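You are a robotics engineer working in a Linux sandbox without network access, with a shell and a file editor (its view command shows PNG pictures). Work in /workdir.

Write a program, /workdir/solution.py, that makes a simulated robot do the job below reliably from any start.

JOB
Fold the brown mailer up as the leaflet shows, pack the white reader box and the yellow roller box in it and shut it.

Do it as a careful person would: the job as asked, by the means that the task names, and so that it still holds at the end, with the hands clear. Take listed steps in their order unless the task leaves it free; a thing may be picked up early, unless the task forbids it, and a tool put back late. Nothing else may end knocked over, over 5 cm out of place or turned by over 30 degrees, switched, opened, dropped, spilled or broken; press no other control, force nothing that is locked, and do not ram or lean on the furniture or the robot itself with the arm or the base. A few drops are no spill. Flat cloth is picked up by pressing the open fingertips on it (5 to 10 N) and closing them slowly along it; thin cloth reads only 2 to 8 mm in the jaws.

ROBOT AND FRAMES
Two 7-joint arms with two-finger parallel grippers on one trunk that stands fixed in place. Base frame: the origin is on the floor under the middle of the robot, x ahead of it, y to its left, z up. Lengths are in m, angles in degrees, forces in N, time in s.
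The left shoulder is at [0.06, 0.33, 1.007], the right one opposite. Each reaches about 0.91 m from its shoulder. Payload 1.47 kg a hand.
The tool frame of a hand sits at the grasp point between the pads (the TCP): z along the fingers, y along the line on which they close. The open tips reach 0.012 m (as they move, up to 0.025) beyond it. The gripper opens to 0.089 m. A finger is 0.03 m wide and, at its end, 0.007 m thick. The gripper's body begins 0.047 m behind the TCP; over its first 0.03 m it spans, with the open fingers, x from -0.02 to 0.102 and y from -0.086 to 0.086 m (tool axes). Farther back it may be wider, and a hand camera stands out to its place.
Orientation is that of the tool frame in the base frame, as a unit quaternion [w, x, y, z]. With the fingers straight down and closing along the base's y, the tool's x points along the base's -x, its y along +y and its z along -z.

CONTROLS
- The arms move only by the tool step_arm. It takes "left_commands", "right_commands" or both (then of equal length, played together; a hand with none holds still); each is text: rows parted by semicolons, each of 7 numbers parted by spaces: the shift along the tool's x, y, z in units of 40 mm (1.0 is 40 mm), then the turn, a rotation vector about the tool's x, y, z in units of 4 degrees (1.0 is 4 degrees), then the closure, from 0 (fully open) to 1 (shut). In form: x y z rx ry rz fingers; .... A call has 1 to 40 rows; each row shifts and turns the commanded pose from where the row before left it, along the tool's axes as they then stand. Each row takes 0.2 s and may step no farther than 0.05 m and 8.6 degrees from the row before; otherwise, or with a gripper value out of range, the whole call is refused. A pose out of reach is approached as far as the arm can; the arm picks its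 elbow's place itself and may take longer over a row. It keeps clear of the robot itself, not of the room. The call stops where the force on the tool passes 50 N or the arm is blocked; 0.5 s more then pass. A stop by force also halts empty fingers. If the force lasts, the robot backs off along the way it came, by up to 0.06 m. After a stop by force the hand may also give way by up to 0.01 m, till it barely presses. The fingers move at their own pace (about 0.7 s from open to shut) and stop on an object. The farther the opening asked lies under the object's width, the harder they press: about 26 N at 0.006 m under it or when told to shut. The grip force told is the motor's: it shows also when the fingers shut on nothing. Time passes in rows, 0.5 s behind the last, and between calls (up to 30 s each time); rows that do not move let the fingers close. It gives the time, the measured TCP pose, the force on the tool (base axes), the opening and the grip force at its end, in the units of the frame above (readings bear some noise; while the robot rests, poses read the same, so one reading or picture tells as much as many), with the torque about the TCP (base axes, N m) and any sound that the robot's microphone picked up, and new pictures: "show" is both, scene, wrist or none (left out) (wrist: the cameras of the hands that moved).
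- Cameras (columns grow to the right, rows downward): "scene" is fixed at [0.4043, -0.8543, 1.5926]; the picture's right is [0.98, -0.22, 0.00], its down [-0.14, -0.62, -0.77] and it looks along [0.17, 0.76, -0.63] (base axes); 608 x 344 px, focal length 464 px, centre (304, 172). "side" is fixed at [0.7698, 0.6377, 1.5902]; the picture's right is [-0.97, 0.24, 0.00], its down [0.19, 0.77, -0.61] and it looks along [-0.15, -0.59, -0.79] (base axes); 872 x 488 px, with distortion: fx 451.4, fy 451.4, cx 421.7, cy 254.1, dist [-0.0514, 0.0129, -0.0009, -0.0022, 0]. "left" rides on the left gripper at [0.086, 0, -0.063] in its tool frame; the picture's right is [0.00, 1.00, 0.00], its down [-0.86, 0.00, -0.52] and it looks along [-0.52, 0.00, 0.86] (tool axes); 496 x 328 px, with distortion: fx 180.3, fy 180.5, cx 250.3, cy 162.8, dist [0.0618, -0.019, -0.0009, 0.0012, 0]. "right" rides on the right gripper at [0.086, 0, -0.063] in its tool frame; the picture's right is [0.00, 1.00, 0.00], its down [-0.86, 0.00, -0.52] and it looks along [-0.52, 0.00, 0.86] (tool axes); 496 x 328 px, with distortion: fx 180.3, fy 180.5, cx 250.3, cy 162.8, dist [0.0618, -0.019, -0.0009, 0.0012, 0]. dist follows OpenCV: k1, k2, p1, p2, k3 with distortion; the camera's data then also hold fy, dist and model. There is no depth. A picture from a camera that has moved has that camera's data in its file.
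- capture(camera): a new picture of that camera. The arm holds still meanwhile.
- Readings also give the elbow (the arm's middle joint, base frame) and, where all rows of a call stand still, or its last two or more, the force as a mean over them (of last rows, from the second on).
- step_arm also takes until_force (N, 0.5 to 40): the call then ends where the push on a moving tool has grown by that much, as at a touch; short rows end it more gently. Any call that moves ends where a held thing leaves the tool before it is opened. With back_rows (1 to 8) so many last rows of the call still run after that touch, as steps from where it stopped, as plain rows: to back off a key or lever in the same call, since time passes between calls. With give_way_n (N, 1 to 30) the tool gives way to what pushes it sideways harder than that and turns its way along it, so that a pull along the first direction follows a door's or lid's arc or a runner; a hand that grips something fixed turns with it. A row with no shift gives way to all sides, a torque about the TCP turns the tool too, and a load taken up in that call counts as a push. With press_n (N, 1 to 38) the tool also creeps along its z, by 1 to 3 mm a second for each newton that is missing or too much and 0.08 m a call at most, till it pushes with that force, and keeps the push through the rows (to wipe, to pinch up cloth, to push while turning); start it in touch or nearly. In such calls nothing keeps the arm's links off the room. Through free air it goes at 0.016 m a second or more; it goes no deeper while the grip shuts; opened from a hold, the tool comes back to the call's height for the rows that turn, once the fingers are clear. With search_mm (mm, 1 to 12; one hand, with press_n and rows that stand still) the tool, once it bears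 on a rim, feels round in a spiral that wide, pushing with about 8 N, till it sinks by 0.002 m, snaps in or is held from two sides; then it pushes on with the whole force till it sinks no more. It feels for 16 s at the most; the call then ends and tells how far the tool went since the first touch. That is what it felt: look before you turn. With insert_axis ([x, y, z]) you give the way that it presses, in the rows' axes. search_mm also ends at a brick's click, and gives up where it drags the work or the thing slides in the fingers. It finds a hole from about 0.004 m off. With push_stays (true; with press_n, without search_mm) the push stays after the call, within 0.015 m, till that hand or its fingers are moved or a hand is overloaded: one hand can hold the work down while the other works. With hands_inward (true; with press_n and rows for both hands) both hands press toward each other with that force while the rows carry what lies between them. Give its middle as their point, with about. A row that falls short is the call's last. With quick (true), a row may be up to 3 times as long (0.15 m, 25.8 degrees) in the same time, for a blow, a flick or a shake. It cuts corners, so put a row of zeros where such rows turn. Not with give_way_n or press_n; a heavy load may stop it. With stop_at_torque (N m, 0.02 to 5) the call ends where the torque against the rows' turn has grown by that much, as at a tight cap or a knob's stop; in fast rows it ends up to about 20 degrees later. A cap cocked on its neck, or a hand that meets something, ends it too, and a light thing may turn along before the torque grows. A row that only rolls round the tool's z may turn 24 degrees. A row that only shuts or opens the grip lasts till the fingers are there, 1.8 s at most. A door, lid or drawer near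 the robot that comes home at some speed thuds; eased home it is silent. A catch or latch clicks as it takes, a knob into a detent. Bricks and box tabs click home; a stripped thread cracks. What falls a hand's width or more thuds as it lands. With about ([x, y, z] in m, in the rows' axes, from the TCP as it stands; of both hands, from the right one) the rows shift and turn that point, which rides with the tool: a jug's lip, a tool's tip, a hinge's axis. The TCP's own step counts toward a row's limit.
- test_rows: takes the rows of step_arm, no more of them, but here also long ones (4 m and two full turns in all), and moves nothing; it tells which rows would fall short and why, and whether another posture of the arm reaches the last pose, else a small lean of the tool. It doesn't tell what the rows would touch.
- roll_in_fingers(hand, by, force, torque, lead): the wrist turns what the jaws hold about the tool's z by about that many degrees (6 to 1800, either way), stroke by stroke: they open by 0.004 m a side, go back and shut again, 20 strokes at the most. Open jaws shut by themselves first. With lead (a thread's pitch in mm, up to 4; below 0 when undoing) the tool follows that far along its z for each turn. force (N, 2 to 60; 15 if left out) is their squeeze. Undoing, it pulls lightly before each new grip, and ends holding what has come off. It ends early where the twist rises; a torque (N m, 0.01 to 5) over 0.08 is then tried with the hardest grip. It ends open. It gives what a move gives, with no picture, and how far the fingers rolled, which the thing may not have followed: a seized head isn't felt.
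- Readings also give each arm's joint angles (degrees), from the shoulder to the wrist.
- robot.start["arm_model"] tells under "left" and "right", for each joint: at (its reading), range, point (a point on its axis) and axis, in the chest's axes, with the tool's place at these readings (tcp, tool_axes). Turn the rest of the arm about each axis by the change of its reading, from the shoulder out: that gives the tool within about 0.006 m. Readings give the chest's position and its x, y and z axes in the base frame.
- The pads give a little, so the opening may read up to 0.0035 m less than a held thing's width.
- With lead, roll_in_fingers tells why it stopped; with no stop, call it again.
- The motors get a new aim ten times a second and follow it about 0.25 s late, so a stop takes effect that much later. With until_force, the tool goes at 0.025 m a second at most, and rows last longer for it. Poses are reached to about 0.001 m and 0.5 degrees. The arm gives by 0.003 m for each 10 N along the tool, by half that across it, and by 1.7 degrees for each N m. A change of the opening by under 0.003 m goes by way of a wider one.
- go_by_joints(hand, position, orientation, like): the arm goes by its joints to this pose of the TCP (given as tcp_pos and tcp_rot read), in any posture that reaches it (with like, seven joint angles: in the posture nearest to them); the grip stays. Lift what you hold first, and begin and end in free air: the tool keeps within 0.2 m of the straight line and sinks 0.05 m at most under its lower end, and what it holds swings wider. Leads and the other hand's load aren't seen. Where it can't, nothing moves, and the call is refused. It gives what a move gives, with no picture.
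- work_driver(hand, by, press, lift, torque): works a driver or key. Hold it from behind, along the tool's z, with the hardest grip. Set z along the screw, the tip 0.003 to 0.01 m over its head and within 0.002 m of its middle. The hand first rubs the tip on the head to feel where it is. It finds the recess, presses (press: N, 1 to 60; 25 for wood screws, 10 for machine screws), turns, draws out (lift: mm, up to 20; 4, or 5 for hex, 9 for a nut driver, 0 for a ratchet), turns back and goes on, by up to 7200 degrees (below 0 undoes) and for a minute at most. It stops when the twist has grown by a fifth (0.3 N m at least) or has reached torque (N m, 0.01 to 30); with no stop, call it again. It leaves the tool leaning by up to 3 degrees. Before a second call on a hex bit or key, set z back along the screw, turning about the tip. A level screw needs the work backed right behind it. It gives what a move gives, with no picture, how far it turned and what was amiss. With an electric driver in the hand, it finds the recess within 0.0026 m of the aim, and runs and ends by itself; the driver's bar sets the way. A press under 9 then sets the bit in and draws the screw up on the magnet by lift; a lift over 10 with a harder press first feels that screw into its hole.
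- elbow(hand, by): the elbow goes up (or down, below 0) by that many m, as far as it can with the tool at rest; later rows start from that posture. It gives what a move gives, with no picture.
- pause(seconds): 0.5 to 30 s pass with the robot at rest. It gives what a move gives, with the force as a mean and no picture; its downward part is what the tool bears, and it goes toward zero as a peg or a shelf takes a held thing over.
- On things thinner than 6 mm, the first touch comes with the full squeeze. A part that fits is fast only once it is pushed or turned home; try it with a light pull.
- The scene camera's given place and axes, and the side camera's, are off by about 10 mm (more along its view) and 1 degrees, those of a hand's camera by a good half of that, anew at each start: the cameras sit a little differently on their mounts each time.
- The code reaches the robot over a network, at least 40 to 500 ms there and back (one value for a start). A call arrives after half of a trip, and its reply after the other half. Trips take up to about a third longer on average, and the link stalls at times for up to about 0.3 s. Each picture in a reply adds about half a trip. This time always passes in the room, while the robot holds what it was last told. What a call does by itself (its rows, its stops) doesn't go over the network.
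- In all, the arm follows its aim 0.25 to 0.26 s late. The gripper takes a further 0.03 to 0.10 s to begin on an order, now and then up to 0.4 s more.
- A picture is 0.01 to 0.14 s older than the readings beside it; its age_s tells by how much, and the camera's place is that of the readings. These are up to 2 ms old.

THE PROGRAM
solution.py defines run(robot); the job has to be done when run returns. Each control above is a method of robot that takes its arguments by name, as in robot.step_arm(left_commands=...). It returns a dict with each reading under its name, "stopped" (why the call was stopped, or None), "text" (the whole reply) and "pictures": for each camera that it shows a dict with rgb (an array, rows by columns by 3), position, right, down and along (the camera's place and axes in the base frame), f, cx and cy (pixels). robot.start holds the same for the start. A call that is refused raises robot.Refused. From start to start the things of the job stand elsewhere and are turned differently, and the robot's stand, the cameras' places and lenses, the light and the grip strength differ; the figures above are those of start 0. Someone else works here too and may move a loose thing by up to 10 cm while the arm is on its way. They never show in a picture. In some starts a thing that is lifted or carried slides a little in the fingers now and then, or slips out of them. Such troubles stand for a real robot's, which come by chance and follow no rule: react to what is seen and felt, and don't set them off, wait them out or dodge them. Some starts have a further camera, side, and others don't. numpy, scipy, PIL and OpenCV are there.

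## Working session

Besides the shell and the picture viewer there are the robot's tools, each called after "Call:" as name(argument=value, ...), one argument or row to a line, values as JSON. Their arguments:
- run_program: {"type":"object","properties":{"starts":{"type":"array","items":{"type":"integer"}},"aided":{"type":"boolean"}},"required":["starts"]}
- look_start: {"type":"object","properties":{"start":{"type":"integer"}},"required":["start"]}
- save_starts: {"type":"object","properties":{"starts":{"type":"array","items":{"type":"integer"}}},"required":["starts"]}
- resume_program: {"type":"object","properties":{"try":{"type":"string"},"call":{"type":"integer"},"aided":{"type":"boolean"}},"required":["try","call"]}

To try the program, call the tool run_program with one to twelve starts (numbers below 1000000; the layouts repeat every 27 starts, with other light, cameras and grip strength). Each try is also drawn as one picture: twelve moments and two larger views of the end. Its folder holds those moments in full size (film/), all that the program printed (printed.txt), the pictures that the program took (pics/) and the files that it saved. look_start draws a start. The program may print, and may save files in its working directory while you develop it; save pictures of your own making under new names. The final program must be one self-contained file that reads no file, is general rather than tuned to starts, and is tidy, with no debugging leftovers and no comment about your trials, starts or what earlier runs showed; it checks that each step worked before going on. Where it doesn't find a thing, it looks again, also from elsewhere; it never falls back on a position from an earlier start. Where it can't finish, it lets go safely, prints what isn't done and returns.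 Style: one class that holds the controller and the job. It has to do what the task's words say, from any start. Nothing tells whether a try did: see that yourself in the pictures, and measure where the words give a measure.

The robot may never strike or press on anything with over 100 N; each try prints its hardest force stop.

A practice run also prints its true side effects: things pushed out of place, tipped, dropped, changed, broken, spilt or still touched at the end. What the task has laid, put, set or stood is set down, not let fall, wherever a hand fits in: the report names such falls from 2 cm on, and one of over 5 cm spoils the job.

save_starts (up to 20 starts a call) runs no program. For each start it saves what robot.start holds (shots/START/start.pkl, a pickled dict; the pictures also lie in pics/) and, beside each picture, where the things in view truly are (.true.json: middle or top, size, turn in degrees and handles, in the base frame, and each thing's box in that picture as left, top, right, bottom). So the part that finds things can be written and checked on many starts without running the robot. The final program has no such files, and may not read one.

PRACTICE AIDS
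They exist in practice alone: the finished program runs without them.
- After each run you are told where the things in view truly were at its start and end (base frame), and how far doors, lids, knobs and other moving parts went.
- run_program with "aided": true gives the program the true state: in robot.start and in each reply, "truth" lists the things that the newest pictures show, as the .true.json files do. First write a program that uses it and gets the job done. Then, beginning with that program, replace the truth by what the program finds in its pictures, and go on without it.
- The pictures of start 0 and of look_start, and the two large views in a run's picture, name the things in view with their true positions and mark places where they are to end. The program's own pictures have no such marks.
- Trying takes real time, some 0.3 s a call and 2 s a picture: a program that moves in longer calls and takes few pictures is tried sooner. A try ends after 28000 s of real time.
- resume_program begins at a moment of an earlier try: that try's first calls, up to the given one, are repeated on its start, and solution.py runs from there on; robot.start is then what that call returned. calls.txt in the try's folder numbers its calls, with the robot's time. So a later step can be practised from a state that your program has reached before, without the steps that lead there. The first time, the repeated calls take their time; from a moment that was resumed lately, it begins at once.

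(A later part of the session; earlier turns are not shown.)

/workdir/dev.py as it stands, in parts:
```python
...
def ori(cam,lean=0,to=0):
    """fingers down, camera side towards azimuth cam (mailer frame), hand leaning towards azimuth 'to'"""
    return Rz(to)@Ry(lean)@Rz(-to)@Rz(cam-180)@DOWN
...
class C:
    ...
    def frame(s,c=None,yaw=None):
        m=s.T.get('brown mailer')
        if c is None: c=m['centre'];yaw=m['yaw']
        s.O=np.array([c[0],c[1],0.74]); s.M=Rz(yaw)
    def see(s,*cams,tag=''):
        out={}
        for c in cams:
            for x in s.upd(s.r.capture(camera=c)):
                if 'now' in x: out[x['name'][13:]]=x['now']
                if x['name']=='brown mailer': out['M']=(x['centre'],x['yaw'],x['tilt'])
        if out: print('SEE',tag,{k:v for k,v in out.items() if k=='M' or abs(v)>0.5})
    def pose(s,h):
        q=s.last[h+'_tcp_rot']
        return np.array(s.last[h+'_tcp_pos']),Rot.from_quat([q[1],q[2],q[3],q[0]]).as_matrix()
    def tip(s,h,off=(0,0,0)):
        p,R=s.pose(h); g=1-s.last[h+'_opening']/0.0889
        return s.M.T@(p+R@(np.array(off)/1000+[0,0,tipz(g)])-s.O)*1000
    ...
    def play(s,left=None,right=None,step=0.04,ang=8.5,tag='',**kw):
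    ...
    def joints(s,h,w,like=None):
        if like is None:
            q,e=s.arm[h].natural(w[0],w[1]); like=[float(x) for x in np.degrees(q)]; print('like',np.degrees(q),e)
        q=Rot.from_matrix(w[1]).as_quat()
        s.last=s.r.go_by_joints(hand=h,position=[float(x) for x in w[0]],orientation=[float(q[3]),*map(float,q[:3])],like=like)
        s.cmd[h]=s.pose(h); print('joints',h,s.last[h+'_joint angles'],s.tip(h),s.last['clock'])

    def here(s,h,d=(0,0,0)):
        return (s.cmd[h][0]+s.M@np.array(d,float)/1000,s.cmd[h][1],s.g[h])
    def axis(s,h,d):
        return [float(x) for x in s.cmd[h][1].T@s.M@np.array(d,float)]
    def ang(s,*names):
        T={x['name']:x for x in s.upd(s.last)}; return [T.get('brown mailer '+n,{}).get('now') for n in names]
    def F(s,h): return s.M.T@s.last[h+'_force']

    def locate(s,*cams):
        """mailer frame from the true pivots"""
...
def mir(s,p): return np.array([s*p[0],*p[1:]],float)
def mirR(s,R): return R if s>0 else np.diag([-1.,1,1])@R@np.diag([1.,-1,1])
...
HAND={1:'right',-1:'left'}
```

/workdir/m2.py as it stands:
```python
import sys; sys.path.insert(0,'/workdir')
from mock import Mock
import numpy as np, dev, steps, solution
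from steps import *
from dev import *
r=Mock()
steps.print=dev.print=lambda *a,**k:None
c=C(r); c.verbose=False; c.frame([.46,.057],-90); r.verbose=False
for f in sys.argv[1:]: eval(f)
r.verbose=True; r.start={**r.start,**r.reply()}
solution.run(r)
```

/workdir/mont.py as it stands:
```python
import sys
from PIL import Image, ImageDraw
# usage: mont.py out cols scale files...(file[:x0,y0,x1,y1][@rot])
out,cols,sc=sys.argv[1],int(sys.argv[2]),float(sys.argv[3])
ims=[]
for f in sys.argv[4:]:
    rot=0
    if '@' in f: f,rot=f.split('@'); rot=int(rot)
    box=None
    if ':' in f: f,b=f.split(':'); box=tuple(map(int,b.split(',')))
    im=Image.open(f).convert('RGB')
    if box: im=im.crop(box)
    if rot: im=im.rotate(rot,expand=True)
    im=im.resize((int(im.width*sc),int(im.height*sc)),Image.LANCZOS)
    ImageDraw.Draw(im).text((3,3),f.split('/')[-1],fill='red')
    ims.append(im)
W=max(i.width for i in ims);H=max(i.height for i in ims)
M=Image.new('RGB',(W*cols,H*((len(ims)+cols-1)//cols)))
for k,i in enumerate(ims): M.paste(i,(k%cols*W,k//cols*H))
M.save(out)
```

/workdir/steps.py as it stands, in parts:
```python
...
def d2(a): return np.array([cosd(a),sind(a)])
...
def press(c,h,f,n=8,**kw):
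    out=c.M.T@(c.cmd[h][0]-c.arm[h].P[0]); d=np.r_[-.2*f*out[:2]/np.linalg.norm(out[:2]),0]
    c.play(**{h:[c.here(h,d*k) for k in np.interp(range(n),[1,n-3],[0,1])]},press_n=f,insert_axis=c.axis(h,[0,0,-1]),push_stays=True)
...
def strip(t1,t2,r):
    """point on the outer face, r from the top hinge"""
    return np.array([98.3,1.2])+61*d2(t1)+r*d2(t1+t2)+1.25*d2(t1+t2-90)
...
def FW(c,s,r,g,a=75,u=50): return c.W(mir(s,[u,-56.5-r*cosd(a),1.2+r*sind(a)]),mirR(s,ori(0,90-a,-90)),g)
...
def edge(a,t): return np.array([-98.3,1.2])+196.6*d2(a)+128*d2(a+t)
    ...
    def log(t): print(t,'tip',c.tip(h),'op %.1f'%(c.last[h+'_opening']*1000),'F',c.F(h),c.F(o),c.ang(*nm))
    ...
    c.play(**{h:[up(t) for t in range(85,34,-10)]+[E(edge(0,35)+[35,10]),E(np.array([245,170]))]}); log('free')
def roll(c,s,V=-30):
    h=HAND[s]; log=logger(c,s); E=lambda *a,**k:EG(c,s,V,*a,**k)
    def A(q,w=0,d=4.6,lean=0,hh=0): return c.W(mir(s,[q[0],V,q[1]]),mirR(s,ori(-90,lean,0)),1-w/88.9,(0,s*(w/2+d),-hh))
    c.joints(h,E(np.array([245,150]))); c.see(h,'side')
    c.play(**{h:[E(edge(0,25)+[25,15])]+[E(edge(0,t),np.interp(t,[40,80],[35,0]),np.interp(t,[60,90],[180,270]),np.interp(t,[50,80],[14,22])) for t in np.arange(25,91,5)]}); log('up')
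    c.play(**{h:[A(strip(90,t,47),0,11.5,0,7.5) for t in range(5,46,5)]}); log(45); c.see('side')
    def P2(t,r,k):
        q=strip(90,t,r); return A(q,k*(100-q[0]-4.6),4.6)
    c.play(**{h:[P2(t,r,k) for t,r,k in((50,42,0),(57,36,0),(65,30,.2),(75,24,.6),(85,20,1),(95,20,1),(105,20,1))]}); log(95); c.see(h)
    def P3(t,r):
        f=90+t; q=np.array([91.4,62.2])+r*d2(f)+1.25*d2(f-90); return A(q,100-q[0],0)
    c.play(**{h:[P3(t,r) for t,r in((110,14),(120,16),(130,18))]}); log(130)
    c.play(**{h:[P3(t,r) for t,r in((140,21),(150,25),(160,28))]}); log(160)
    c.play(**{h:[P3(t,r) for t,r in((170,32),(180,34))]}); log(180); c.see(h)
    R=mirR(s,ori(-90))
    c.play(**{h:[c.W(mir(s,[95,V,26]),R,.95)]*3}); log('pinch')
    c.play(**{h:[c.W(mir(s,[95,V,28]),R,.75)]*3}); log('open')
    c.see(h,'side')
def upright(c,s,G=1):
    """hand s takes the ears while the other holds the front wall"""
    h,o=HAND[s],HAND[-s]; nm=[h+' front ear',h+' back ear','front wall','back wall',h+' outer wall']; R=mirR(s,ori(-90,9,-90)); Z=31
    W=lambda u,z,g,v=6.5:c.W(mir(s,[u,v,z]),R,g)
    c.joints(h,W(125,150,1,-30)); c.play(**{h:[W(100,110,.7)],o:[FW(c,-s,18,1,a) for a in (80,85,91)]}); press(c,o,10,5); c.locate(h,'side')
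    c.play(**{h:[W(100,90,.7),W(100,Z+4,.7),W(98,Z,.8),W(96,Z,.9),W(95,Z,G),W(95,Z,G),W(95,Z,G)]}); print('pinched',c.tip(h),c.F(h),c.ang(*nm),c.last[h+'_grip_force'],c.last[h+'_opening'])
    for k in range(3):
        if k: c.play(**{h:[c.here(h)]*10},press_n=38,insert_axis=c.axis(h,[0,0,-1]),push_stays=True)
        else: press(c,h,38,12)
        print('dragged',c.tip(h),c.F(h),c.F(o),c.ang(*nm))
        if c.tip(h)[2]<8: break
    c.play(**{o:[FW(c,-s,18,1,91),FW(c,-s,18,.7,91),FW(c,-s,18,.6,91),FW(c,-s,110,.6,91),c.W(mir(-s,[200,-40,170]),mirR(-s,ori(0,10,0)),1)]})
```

```bash
cd /workdir; grep -v "^like\|^joints\|^SEE" runs/035_start25/printed.txt | cut -c1-300 | head -7
```

```text
LOC [0.46, 0.057, 0.742] -90.0 0 {'front wall': 90.6, 'left front ear': 85.9, 'left outer wall': 36.7, 'right inner wall': 1.3, 'right wall top': 1.3, 'right back ear': 77.0, 'right front ear': 86.0, 'left wall top': 1.2, 'left back ear': 77.2, 'right outer wall': 37.2, 'back wall': 63.6} t 182.5
pinched [95.2  7.  30.6] [ 0.7 -0.5  0.8] [90.0, 90.0, 90.6, 63.6, 37.2] 25.1 0.0029
dragged [93.5  2.6  8.7] [ 3.  -8.7 30.1] [-0.9  1.2 12.6] [91.1, 91.1, 92.4, 87.7, 37.3]
dragged [93.6  2.4  5.3] [ 4.4 -9.  38.3] [ 1.   2.7 11.3] [91.3, 91.3, 92.4, 91.6, 27.2]
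LOC [0.461, 0.057, 0.742] -89.6 0 {'right front ear': 91.4, 'right back ear': 91.3, 'right outer wall': 26.5, 'right wall top': 1.2, 'right inner wall': 1.2, 'front wall': 92.4, 'back wall': 91.7, 'left inner wall': 1.2, 'lid': 5.9, 'left wall top': 1.2} t 195.6
STOP stopped in row 23 (left hand): the force on the tool passed its limit at 59 N (the readings are from after the stop); the commanded pose is now the measured one
```

```bash
cd /workdir; ls runs/035_start25/pics runs/035_start25/film | grep png | tr '\n' ' '; R=runs/035_start25; F=($(ls $R/film/*)); S=($(ls $R/pics/*side.png)); python mont.py v/a.png 2 1.6 ${S[-1]}:300,100,800,420 ${F[-1]}
```

```text
00_174s.png 01_174s.png 02_183s.png 03_183s.png 04_183s.png 05_196s.png 06_196s.png 07_208s.png 08_208s.png 09_208s.png 10_208s.png 11_208s.png 112_right.png 113_side.png 120_side.png 122_left.png 123_side.png 126_side.png 
```

View /workdir/v/a.png

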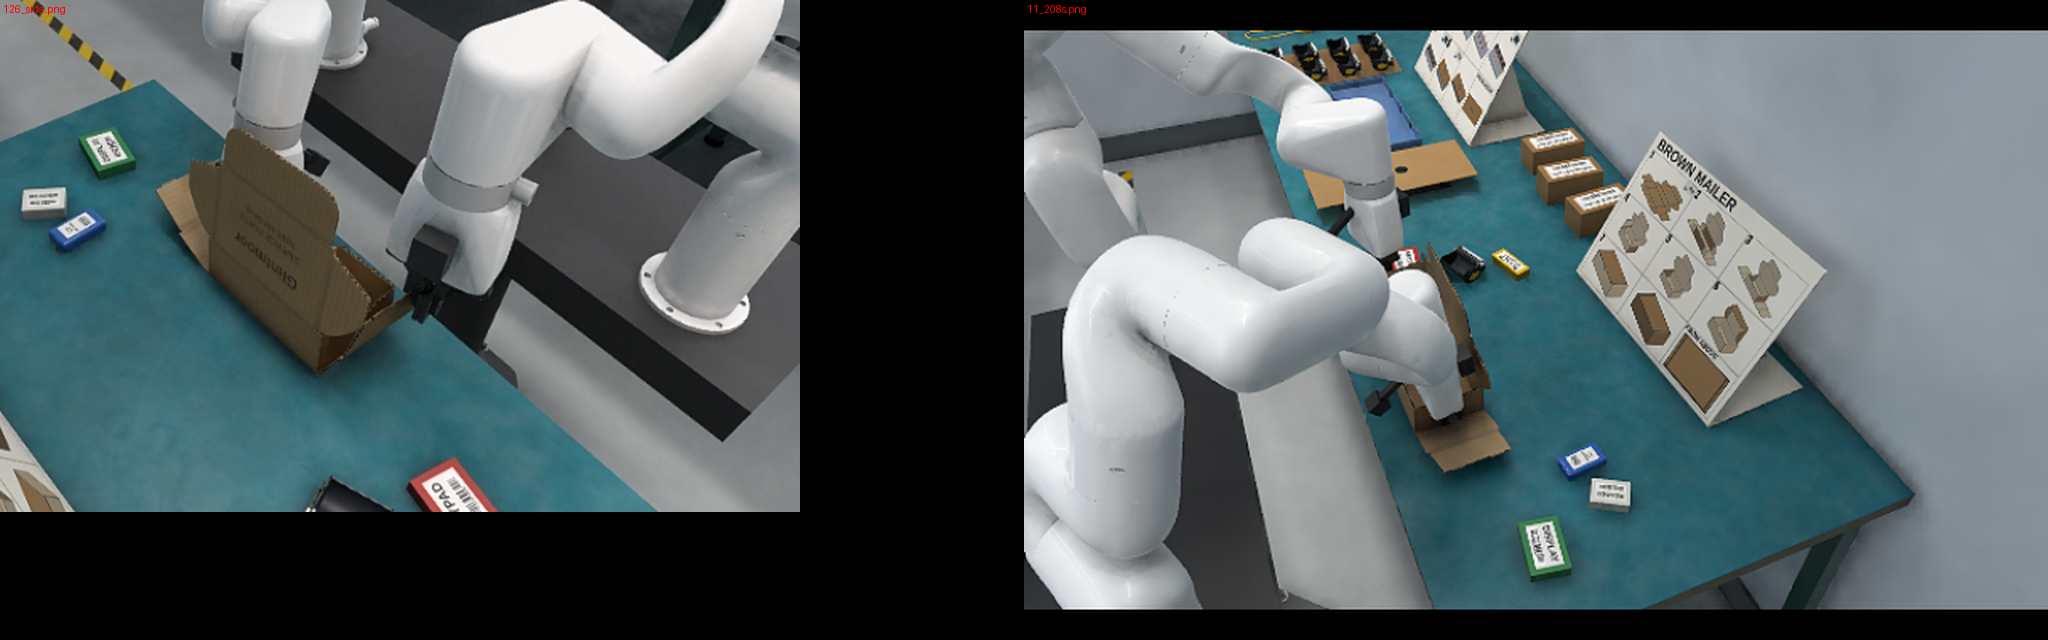

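```bash
cd /workdir; tail -6 runs/035_start25/calls.txt; python - <<'E'
s=open('/workdir/steps.py').read()
s=s.replace("""    c.joints(h,E(np.array([245,150]))); c.see(h,'side')
    c.play(**{h:[E(edge(0,25)+[25,15])]+[E(edge(0,t),np.interp(t,[40,80],[35,0]),np.interp(t,[60,90],[180,270]),np.interp(t,[50,80],[14,22])) for t in np.arange(25,91,5)]}); log('up')
""","""    c.joints(h,E(np.array([245,150]))); c.see(h,'side')
    c.play(**{h:[E(edge(0,25)+[25,15])]})
    for ts in((25,30,35,40),(45,50,55),(60,65),(70,75),(80,),(85,),(90,)):
        c.play(**{h:[E(edge(0,t),np.interp(t,[40,80],[35,0]),np.interp(t,[60,90],[180,270]),np.interp(t,[50,80],[14,22])) for t in ts]}); log(ts)
    c.see('side')
""")
open('/workdir/steps.py','w').write(s)
E
cat > solution.py <<'E'
import sys; sys.path.insert(0,'/workdir')
from steps import *
def run(robot):
    c=C(robot); c.verbose=False; c.frame([.461,.0575],-89.8); c.g['right']=1
    roll(c,-1)
E
```

```text
90 195.9 s capture
91 201.4 s go_by_joints
92 201.8 s capture
93 202.2 s capture
94 207.6 s step_arm
95 208.0 s capture
```

Call:
resume_program(
  try="035_start25",
  call=90,
  aided=true,
)

```text
start 25: the program ran to its end; ended at 215 s after 12 calls; force stops 1, the hardest at 60 N; side effects: spares is still touched; spares right front ear is still touched; spares right back ear is still touched; spares right side is still touched; spares left inner is still touched; picture: runs/036_start25/film.png
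truly, at the start (base frame, m): brown mailer middle [0.459, 0.057, 0.741], turned -91.0 degrees; white reader box middle [0.629, -0.264, 0.749], turned 149.0 degrees; brown mailer inside top [0.463, 0.057, 0.743], turned -91.0 degrees; yellow roller box middle [0.692, 0.27, 0.749], turned 108.0 degrees; brown mailer left inner wall middle [0.461, 0.253, 0.741], turned to 0.0 degrees (shut 90.0, open 0.0); brown mailer left wall top middle [0.461, 0.22, 0.741], turned to 0.0 degrees (shut 90.0, open 0.0); brown mailer left outer wall middle [0.461, 0.186, 0.741], turned to -0.0 degrees (shut 90.0, open 0.0); brown mailer left front ear middle [0.375, 0.178, 0.741], turned to -0.0 degrees (shut 90.0, open 0.0); red keypad box middle [0.508, 0.344, 0.749], turned -99.0 degrees; brown mailer left back ear middle [0.546, 0.176, 0.741], turned to 0.0 degrees (shut 90.0, open 0.0); spare printer module middle [0.607, 0.294, 0.756], turned -68.0 degrees; brown mailer front wall middle [0.373, 0.058, 0.741], turned to 0.0 degrees (shut 90.0, open 0.0); brown mailer right inner wall middle [0.458, -0.139, 0.741], turned to 0.0 degrees (shut 90.0, open 0.0); brown mailer right wall top middle [0.458, -0.106, 0.741], turned to 0.0 degrees (shut 90.0, open 0.0); brown mailer left lid wing middle [0.633, 0.165, 0.741], turned to 0.0 degrees (shut 90.0, open 0.0); brown mailer back wall middle [0.547, 0.056, 0.741], turned to -0.0 degrees (shut 90.0, open 0.0)
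truly, at the end (base frame, m): brown mailer middle [0.462, 0.051, 0.747], turned -88.0 degrees; white reader box middle [0.629, -0.264, 0.749], turned 149.0 degrees; brown mailer inside top [0.466, 0.051, 0.749], turned -88.0 degrees; yellow roller box middle [0.692, 0.27, 0.749], turned 108.0 degrees; brown mailer right front ear middle [0.435, -0.046, 0.77], turned to 91.3 degrees (shut 90.0, open 0.0); brown mailer right back ear middle [0.496, -0.044, 0.77], turned to 91.0 degrees (shut 90.0, open 0.0); brown mailer right outer wall middle [0.466, -0.076, 0.752], turned to 24.3 degrees (shut 90.0, open 0.0); brown mailer left inner wall middle [0.458, 0.181, 0.845], turned to 7.6 degrees (shut 90.0, open 0.0); brown mailer right wall top middle [0.467, -0.108, 0.764], turned to 1.1 degrees (shut 90.0, open 0.0); brown mailer left wall top middle [0.458, 0.174, 0.813], turned to 5.7 degrees (shut 90.0, open 0.0); brown mailer left lid wing middle [0.506, 0.154, 0.87], turned to 1.1 degrees (shut 90.0, open 0.0); brown mailer right inner wall middle [0.468, -0.138, 0.778], turned to 1.2 degrees (shut 90.0, open 0.0); brown mailer right lid wing middle [0.513, -0.064, 0.857], turned to 0.2 degrees (shut 90.0, open 0.0); brown mailer left outer wall middle [0.458, 0.161, 0.782], turned to 63.0 degrees (shut 90.0, open 0.0); brown mailer front wall middle [0.407, 0.047, 0.778], turned to 92.1 degrees (shut 90.0, open 0.0); brown mailer back wall middle [0.518, 0.051, 0.778], turned to 91.5 degrees (shut 90.0, open 0.0)
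truly, parts that move: brown mailer left inner wall turns from 90 (shut) to 0 (open) degrees: 0 at the start, 0 to 15.6 on the way, 7.6 at the end; brown mailer left wall top turns from 90 (shut) to 0 (open) degrees: 0 at the start, 0 to 12.7 on the way, 5.7 at the end; brown mailer left outer wall turns from 90 (shut) to 0 (open) degrees: -0 at the start, -0 to 63 on the way, 63 at the end; brown mailer left front ear turns from 90 (shut) to 0 (open) degrees: -0 at the start, -0 to 88.4 on the way, 88.4 at the end; brown mailer left back ear turns from 90 (shut) to 0 (open) degrees: 0 at the start, 0 to 87.1 on the way, 87.1 at the end; brown mailer front wall turns from 90 (shut) to 0 (open) degrees: 0 at the start, 0 to 92.4 on the way, 92.1 at the end; brown mailer right inner wall turns from 90 (shut) to 0 (open) degrees: 0 at the start, 0 to 1.4 on the way, 1.2 at the end; brown mailer right wall top turns from 90 (shut) to 0 (open) degrees: 0 at the start, 0 to 1.4 on the way, 1.1 at the end
like [ -16.5   -5.2   -0.   139.5   38.2   62.8 -129.5] 5.0467939216477795e-08
joints left [-10.8, -5.3, -5.8, 139.7, 37.8, 62.6, -129.3] [-249.4  -30.7  130.5] 201.6
SEE  {'M': ([0.461, 0.058, 0.742], -90.0, 0), 'right front ear': 91.4, 'right back ear': 91.3, 'right outer wall': 26.3, 'right wall top': 1.2, 'right inner wall': 1.2, 'front wall': 92.4, 'back wall': 91.7, 'left inner wall': 1.2, 'lid': 5.9, 'left wall top': 1.2}
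(25, 30, 35, 40) tip [-201.7  -30.    63.2] op 0.0 F [-0.4 -0.6 -0.4] [ 5.  -9.5 38.9] [38.5, 1.2, 1.2, None, None, 92.4, 91.7]
(45, 50, 55) tip [-180.4  -29.8   86.8] op 0.0 F [-1.   0.8 -0.1] [ 5.3 -9.3 38.2] [53.7, 1.4, 1.3, None, None, 92.4, 91.7]
(60, 65) tip [-165.9  -30.5   95.7] op 0.0 F [-0.1  0.8  0.2] [ 4.7 -7.9 37.9] [62.5, 2.1, 1.8, None, None, 92.4, 91.7]
(70, 75) tip [-153.2  -28.1  104.5] op 0.0 F [-10.5   1.7   3.9] [  4.7 -10.2  38.2] [61.8, 7.6, 8.3, None, None, 92.4, 91.7]
(80,) tip [-151.   -25.9  109.5] op 0.0 F [-27.5   0.4  11.8] [ 8.1 -9.  39.3] [57.4, 11.7, 13.5, None, None, 92.4, 91.7]
(85,) tip [-145.1  -24.4  114.2] op 0.0 F [-43.9   1.3  19.5] [11.9 -8.9 40.3] [56.0, 12.7, 15.6, 88.4, None, 92.4, None]
STOP stopped in row 2 (left hand): the force on the tool passed its limit at 60 N (the readings are from after the stop); the commanded pose is now the measured one
SEE  {'M': ([0.462, 0.051, 0.747], -88.0, 3), 'right front ear': 91.3, 'right back ear': 91.0, 'right outer wall': 24.3, 'left inner wall': 7.6, 'right wall top': 1.1, 'left wall top': 5.7, 'left lid wing': 1.1, 'right inner wall': 1.2, 'left outer wall': 63.0, 'front wall': 92.1, 'back wall': 91.5}
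```

```bash
cd /workdir
python - <<'E'
s=open('steps.py').read()
a=s.index("    c.play(**{h:[E(edge(0,25)+[25,15])]})"); b=s.index("    c.play(**{h:[A(strip(90,t,47)")
s=s[:a]+"""    c.play(**{h:[E(edge(0,25)+[25,15])]+[E(edge(0,t),np.interp(t,[40,80],[35,0]),np.interp(t,[60,90],[180,270]),np.interp(t,[50,80],[14,22])) for t in np.arange(25,91,5)]}); log('up')
"""+s[b:]
s=s.replace("log(45); c.see('side')","log(45)")
s=s[:s.index("def upright")]+'''def ease(c,h,w):
    """take the push off and bring the measured pose to w"""
    for k in range(3):
        e=c.M.T@(w[0]-c.pose(h)[0])*1000; F=c.F(h)
        if k==0: e=e+F/2.6
        elif np.linalg.norm(e)<.7: break
        c.play(**{h:[c.here(h,e/2),c.here(h,e)]}); print('  ease',c.tip(h),c.F(h))
    c.cmd[h]=c.pose(h); c.lost[h]=False
def EW(c,s,u,z,g,v=1): return c.W(mir(s,[u,v,z]),mirR(s,ori(-90,9,-90)),g)
def upright(c,s):
    """hand s takes the ears while the other holds the front wall"""
    h,o=HAND[s],HAND[-s]; nm=[h+' front ear',h+' back ear','front wall','back wall',h+' outer wall']; Z=31
    W=lambda u,z,g,v=6.5:EW(c,s,u,z,g,v)
    c.joints(h,W(125,150,1,-30)); c.play(**{h:[W(100,110,.7)],o:[FW(c,-s,18,1,a) for a in (80,85,91)]}); press(c,o,10,5); c.locate(h,'side')
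    c.play(**{h:[W(100,90,.7),W(100,Z+4,.7),W(98,Z,.8),W(95,Z,.9),W(93,Z,1),W(92,Z,1)]}); print('pinched',c.tip(h),c.F(h),c.ang(*nm))
    for k in range(3):
        if k: c.play(**{h:[c.here(h)]*8},press_n=38,insert_axis=c.axis(h,[0,0,-1]),push_stays=True)
        else: press(c,h,38,14)
        print('dragged',c.tip(h),c.F(h),c.F(o),c.ang(*nm))
        if c.tip(h)[2]<7: break
    print(c.last['text'][-400:])
    p=c.tip(h); ease(c,h,W(p[0],p[2]+3.5,1,p[1])); print('eased',c.ang(*nm))
    c.play(**{o:[FW(c,-s,18,1,91),FW(c,-s,18,.7,91),FW(c,-s,18,.6,91),FW(c,-s,110,.6,91)]})
def lock(c,s):
    h,o=HAND[s],HAND[-s]; nm=[h+' front ear',h+' back ear','front wall','back wall',h+' outer wall']
    W=lambda u,z,g:EW(c,s,u,z,g)
    c.joints(h,EW(c,s,110,140,.7,-50)); c.play(**{h:[W(98,110,.7)]}); c.locate(h,'side')
    c.play(**{h:[W(98,90,.7),W(98,30,.7),W(95,24,.8),W(91,18,.9),W(91,8,.9)]})
    press(c,h,20,6); print('landed',c.tip(h),c.F(h),c.ang(*nm))
    c.play(**{h:[c.here(h)[:2]+(1,)]*3},press_n=22,insert_axis=c.axis(h,[0,0,-1]),push_stays=True); print('locked',c.tip(h),c.F(h),c.ang(*nm))
    p=c.tip(o); W=lambda u,z,g,v=p[1]:EW(c,-s,u,z,g,v)
    c.play(**{o:[W(-s*p[0],p[2],.9),W(94,20,.85),W(99,40,.75),W(100,110,.75),W(130,150,1,-30)]})
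'''
open('steps.py','w').write(s)
E
cat > solution.py <<'E'
import sys; sys.path.insert(0,'/workdir')
from steps import *
def run(robot):
    c=C(robot); c.verbose=False; c.frame([.46,.057],-90.0); c.g['left']=1
    upright(c,1); lock(c,-1); c.locate('side'); roll(c,1)
E
python m2.py "c.joints('left',FW(c,-1,18,1))" "c.joints('right',EG(c,1,-10,np.array([245,170])))" 2>&1 | cut -c1-150 | awk '{for(i=1;i<NF;i++) if($i=="hands"&&($(i+1)<25||$(i+3)<20)) print} /IKERR/ || /rror/'
```

```text
(no output)
```

Call:
resume_program(
  try="032_start25",
  call=80,
  aided=true,
)

```text
start 25: the program ran to its end; ended at 235 s after 31 calls; force stops 1, the hardest at 59 N; side effects: spares is still touched; spares left front ear is still touched; spares left back ear is still touched; spares right roll is still touched; spares right inner is still touched; spares left side is still touched; picture: runs/037_start25/film.png
truly, at the start (base frame, m): brown mailer middle [0.459, 0.057, 0.741], turned -91.0 degrees; white reader box middle [0.629, -0.264, 0.749], turned 149.0 degrees; brown mailer inside top [0.463, 0.057, 0.743], turned -91.0 degrees; yellow roller box middle [0.692, 0.27, 0.749], turned 108.0 degrees; brown mailer left inner wall middle [0.461, 0.253, 0.741], turned to 0.0 degrees (shut 90.0, open 0.0); brown mailer left wall top middle [0.461, 0.22, 0.741], turned to 0.0 degrees (shut 90.0, open 0.0); brown mailer left outer wall middle [0.461, 0.186, 0.741], turned to -0.0 degrees (shut 90.0, open 0.0); brown mailer left front ear middle [0.375, 0.178, 0.741], turned to -0.0 degrees (shut 90.0, open 0.0); red keypad box middle [0.508, 0.344, 0.749], turned -99.0 degrees; brown mailer left back ear middle [0.546, 0.176, 0.741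], turned to 0.0 degrees (shut 90.0, open 0.0); spare printer module middle [0.607, 0.294, 0.756], turned -68.0 degrees; brown mailer front wall middle [0.373, 0.058, 0.741], turned to 0.0 degrees (shut 90.0, open 0.0); brown mailer right inner wall middle [0.458, -0.139, 0.741], turned to 0.0 degrees (shut 90.0, open 0.0); brown mailer right wall top middle [0.458, -0.106, 0.741], turned to 0.0 degrees (shut 90.0, open 0.0); brown mailer left lid wing middle [0.633, 0.165, 0.741], turned to 0.0 degrees (shut 90.0, open 0.0); brown mailer back wall middle [0.547, 0.056, 0.741], turned to -0.0 degrees (shut 90.0, open 0.0)
truly, at the end (base frame, m): brown mailer middle [0.463, 0.058, 0.741], turned -91.0 degrees; white reader box middle [0.629, -0.264, 0.749], turned 149.0 degrees; brown mailer inside top [0.467, 0.058, 0.743], turned -91.0 degrees; yellow roller box middle [0.692, 0.27, 0.749], turned 108.0 degrees; brown mailer left front ear middle [0.433, 0.151, 0.77], turned to 94.3 degrees (shut 90.0, open 0.0); brown mailer left back ear middle [0.496, 0.151, 0.771], turned to 93.9 degrees (shut 90.0, open 0.0); brown mailer left outer wall middle [0.465, 0.182, 0.757], turned to 31.1 degrees (shut 90.0, open 0.0); brown mailer right inner wall middle [0.462, -0.015, 0.801], turned to 6.2 degrees (shut 90.0, open 0.0); brown mailer right wall top middle [0.462, -0.049, 0.802], turned to 96.0 degrees (shut 90.0, open 0.0); brown mailer right front ear middle [0.431, -0.037, 0.77], turned to 88.9 degrees (shut 90.0, open 0.0); brown mailer left wall top middle [0.465, 0.211, 0.775], turned to 1.1 degrees (shut 90.0, open 0.0); brown mailer right outer wall middle [0.462, -0.046, 0.772], turned to 79.2 degrees (shut 90.0, open 0.0); brown mailer right back ear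 middle [0.494, -0.038, 0.771], turned to 88.5 degrees (shut 90.0, open 0.0); brown mailer right lid wing middle [0.517, -0.052, 0.858], turned to 0.2 degrees (shut 90.0, open 0.0); brown mailer left inner wall middle [0.465, 0.239, 0.793], turned to 1.2 degrees (shut 90.0, open 0.0); brown mailer left lid wing middle [0.519, 0.167, 0.858], turned to 0.5 degrees (shut 90.0, open 0.0)
truly, parts that move: brown mailer left inner wall turns from 90 (shut) to 0 (open) degrees: 0 at the start, 0 to 1.3 on the way, 1.2 at the end; brown mailer left wall top turns from 90 (shut) to 0 (open) degrees: 0 at the start, 0 to 1.3 on the way, 1.1 at the end; brown mailer left outer wall turns from 90 (shut) to 0 (open) degrees: -0 at the start, -0 to 42.2 on the way, 31.1 at the end; brown mailer left front ear turns from 90 (shut) to 0 (open) degrees: -0 at the start, -0 to 94.7 on the way, 94.3 at the end; brown mailer left back ear turns from 90 (shut) to 0 (open) degrees: 0 at the start, 0 to 94.6 on the way, 93.9 at the end; brown mailer front wall turns from 90 (shut) to 0 (open) degrees: 0 at the start, 0 to 92.4 on the way, 91 at the end; brown mailer right inner wall turns from 90 (shut) to 0 (open) degrees: 0 at the start, 0 to 13 on the way, 6.2 at the end; brown mailer right wall top turns from 90 (shut) to 0 (open) degrees: 0 at the start, 0 to 97.8 on the way, 96 at the end
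.9  -17.4    0.   148.    -6.1   41.5 -148.8] 1.012339768495673e-07
joints left [29.3, -17.3, -2.3, 148.0, -7.3, 41.6, -147.9] [-109.8  -50.2  140.4] 205.1
LOC [0.463, 0.058, 0.744] -90.0 1 {'right front ear': 90.6, 'right back ear': 90.5, 'right outer wall': 26.9, 'right wall top': 1.2, 'right inner wall': 1.2, 'left front ear': 86.0, 'left back ear': 82.8, 'left wall top': 1.2, 'front wall': 90.8, 'left inner wall': 1.2} t 206.3
landed [-89.7   2.3   5.5] [-0.7 -1.7 20.7] [92.4, 92.4, 90.7, None, 28.3]
locked [-90.7   2.6   5.4] [-3.7 -1.9 22. ] [94.7, 94.6, 90.8, None, 31.0]
LOC [0.463, 0.057, 0.741] -90.3 0 {'left front ear': 94.5, 'left back ear': 94.4, 'left outer wall': 31.0, 'left wall top': 1.2, 'left inner wall': 1.2, 'front wall': 91.1, 'back wall': 88.8, 'lid': 4.3, 'right inner wall': 1.2, 'right wall top': 1.2} t 216.3
like [   2.4   -8.2   -0.   144.    46.1   52.7 -118.9] 5.508120100037209e-08
joints right [4.0, -8.1, -1.4, 143.9, 46.0, 52.4, -118.6] [248.6 -29.7 130.1] 218.8
SEE  {'M': ([0.463, 0.057, 0.741], -90.0, 0), 'left front ear': 94.4, 'left back ear': 94.3, 'left outer wall': 31.1, 'left wall top': 1.2, 'left inner wall': 1.2, 'front wall': 91.1, 'back wall': 88.9, 'right inner wall': 1.2, 'lid': 4.3, 'right wall top': 1.2}
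up tip [109.6 -31.2 106.4] op 0.3 F [ 0.9  0.6 -0.4] [-2.2 -1.6 22.1] [88.2, 4.1, 3.5, 89.4, None, 91.2, None]
45 tip [ 78.5 -31.2  88.8] op 0.3 F [3.4 0.9 1.8] [-2.3 -0.9 22.1] [90.4, 33.8, 13.0, 90.0, 90.0, 91.2, None]
95 tip [ 90.6 -30.8  63.1] op 17.0 F [ 1.2 -3.7 13.1] [-3.  -0.4 20.5] [77.7, 96.4, 6.3, 88.9, 88.4, 91.2, None]
SEE  {'M': ([0.463, 0.057, 0.741], -91.0, 0), 'left front ear': 94.4, 'left back ear': 94.2, 'left outer wall': 31.1, 'right inner wall': 6.3, 'right wall top': 96.4, 'right front ear': 88.9, 'left wall top': 1.1, 'right outer wall': 77.7, 'right back ear': 88.4, 'left inner wall': 1.2, 'front wall': 91.2}
130 tip [ 88.2 -30.3  62.6] op 22.5 F [ 5.5 -8.3 24.7] [-2.5  0.1 21. ] [77.9, 97.8, 4.0, 88.9, 88.9, 91.2, None]
STOP stopped in row 3 (right hand): the force on the tool passed its limit at 59 N (the readings are from after the stop); the commanded pose is now the measured one
SEE  {'M': ([0.463, 0.058, 0.741], -91.0, 0), 'left front ear': 94.3, 'left back ear': 93.9, 'left outer wall': 31.1, 'right inner wall': 6.3, 'right wall top': 96.0, 'right front ear': 88.9, 'left wall top': 1.1, 'right outer wall': 79.1, 'right back ear': 88.5, 'left inner wall': 1.2, 'front wall': 91.0}
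```

```bash
cd /workdir; grep -v "^like\|^joints\|^SEE" $(ls -d runs/* | tail -1)/printed.txt | cut -c1-260 | head -26
```

```text
LOC [0.46, 0.057, 0.742] -90.0 0 {'front wall': 90.6, 'left front ear': 85.9, 'left outer wall': 36.7, 'right inner wall': 1.3, 'right wall top': 1.3, 'right back ear': 77.0, 'right front ear': 86.0, 'left wall top': 1.2, 'left back ear': 77.2, 'right outer wa
pinched [93.3  7.4 30.6] [ 2.1  0.7 -0.5] [91.8, 91.8, 90.6, 63.6, 37.2]
dragged [93.3  2.4  9.4] [ 4.3 -4.9 23.5] [-0.5  0.8 10.2] [91.4, 91.4, 92.4, 85.5, 37.3]
dragged [92.6  2.5  5.4] [  9.1 -11.1  39.8] [0.6 2.2 9.2] [92.0, 92.0, 92.4, 89.8, 31.2]
7]
right_still pressing with: 38
right_moment: [-0.24, 0.42, 0.06]
right_opening: 0.0029
right_grip_force: 25.1
right_joint angles: [29.9, 20.8, 6.9, 129.3, -19.7, 23.6, -126.4]
right_elbow: [0.189, -0.2479, 1.2596]
right joints allow a turn about the tool's z of: [360.0, -80.0]
chest position: [-0.0009, -0.0002, 1.0071]
chest axes: [[1.0, 0.0, 0.0009], [0.0, 1.0, 0.0002], [-0.0009, -0.0002, 1.0]]
  ease [95.5 -1.1  6.2] [-3.8  4.1  0.4]
  ease [95.2 -0.6  6.2] [-1.9 -1.6  0.4]
  ease [94.3  3.7  8.4] [ 1.7 -0.5 -0.3]
eased [90.5, 90.3, 91.0, 88.8, 26.3]
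LOC [0.463, 0.058, 0.744] -90.0 1 {'right front ear': 90.6, 'right back ear': 90.5, 'right outer wall': 26.9, 'right wall top': 1.2, 'right inner wall': 1.2, 'left front ear': 86.0, 'left back ear': 82.8, 'left wall top': 1.2, 'front wall': 90.8, 'left inner w
landed [-89.7   2.3   5.5] [-0.7 -1.7 20.7] [92.4, 92.4, 90.7, None, 28.3]
locked [-90.7   2.6   5.4] [-3.7 -1.9 22. ] [94.7, 94.6, 90.8, None, 31.0]
LOC [0.463, 0.057, 0.741] -90.3 0 {'left front ear': 94.5, 'left back ear': 94.4, 'left outer wall': 31.0, 'left wall top': 1.2, 'left inner wall': 1.2, 'front wall': 91.1, 'back wall': 88.8, 'lid': 4.3, 'right inner wall': 1.2, 'right wall top': 1.2} t 216.3
up tip [109.6 -31.2 106.4] op 0.3 F [ 0.9  0.6 -0.4] [-2.2 -1.6 22.1] [88.2, 4.1, 3.5, 89.4, None, 91.2, None]
45 tip [ 78.5 -31.2  88.8] op 0.3 F [3.4 0.9 1.8] [-2.3 -0.9 22.1] [90.4, 33.8, 13.0, 90.0, 90.0, 91.2, None]
95 tip [ 90.6 -30.8  63.1] op 17.0 F [ 1.2 -3.7 13.1] [-3.  -0.4 20.5] [77.7, 96.4, 6.3, 88.9, 88.4, 91.2, None]
130 tip [ 88.2 -30.3  62.6] op 22.5 F [ 5.5 -8.3 24.7] [-2.5  0.1 21. ] [77.9, 97.8, 4.0, 88.9, 88.9, 91.2, None]
```

```bash
cd /workdir; tail -9 runs/037_start25/calls.txt
python - <<'E'
s=open('steps.py').read()
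a=s.index("    def P2(t,r,k):"); b=s.index("    R=mirR(s,ori(-90))\n    c.play(**{h:[c.W(mir(s,[95,V,26])")
s=s[:a]+'''    c.play(**{h:[A(strip(90,45+4.5*i,44+.5*i),6.5*i,6) for i in range(1,11)]}); log(90)
    def P3(t,r):
        f=90+t; q=np.array([91.4,62.2])+r*d2(f)+1.25*d2(f-90); return A(q,100-q[0],0)
    c.play(**{h:[P3(t,r) for t,r in((100,44),(110,42),(120,40))]}); log(120)
    c.play(**{h:[P3(t,r) for t,r in((130,38),(140,36),(150,34))]}); log(150)
    c.play(**{h:[P3(t,r) for t,r in((160,34),(170,35),(180,36))]}); log(180); c.see(h)
'''+s[b:]
s=s.replace("def roll(c,s,V=-30):","def roll(c,s,V=-30,skip=False):").replace("    c.joints(h,E(np.array([245,150]))); c.see(h,'side')\n    c.play(**{h:[E(edge(0,25)","    if not skip: c.joints(h,E(np.array([245,150]))); c.see(h,'side')\n    if not skip: c.play(**{h:[E(edge(0,25)").replace("    c.play(**{h:[A(strip(90,t,47)","    if not skip: c.play(**{h:[A(strip(90,t,47)")
s=s.replace("    print(c.last['text'][-400:])\n","")
open('steps.py','w').write(s)
E
cat > solution.py <<'E'
import sys; sys.path.insert(0,'/workdir')
from steps import *
def run(robot):
    c=C(robot); c.verbose=False; c.frame([.463,.057],-90.3); c.g['left']=1; c.g['right']=1
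    roll(c,1,skip=True)
E
```

```text
103 219.2 s capture
104 219.7 s capture
105 225.5 s step_arm
106 228.2 s step_arm
107 230.4 s step_arm
108 230.7 s capture
109 232.9 s step_arm
110 234.4 s step_arm
111 234.7 s capture
```

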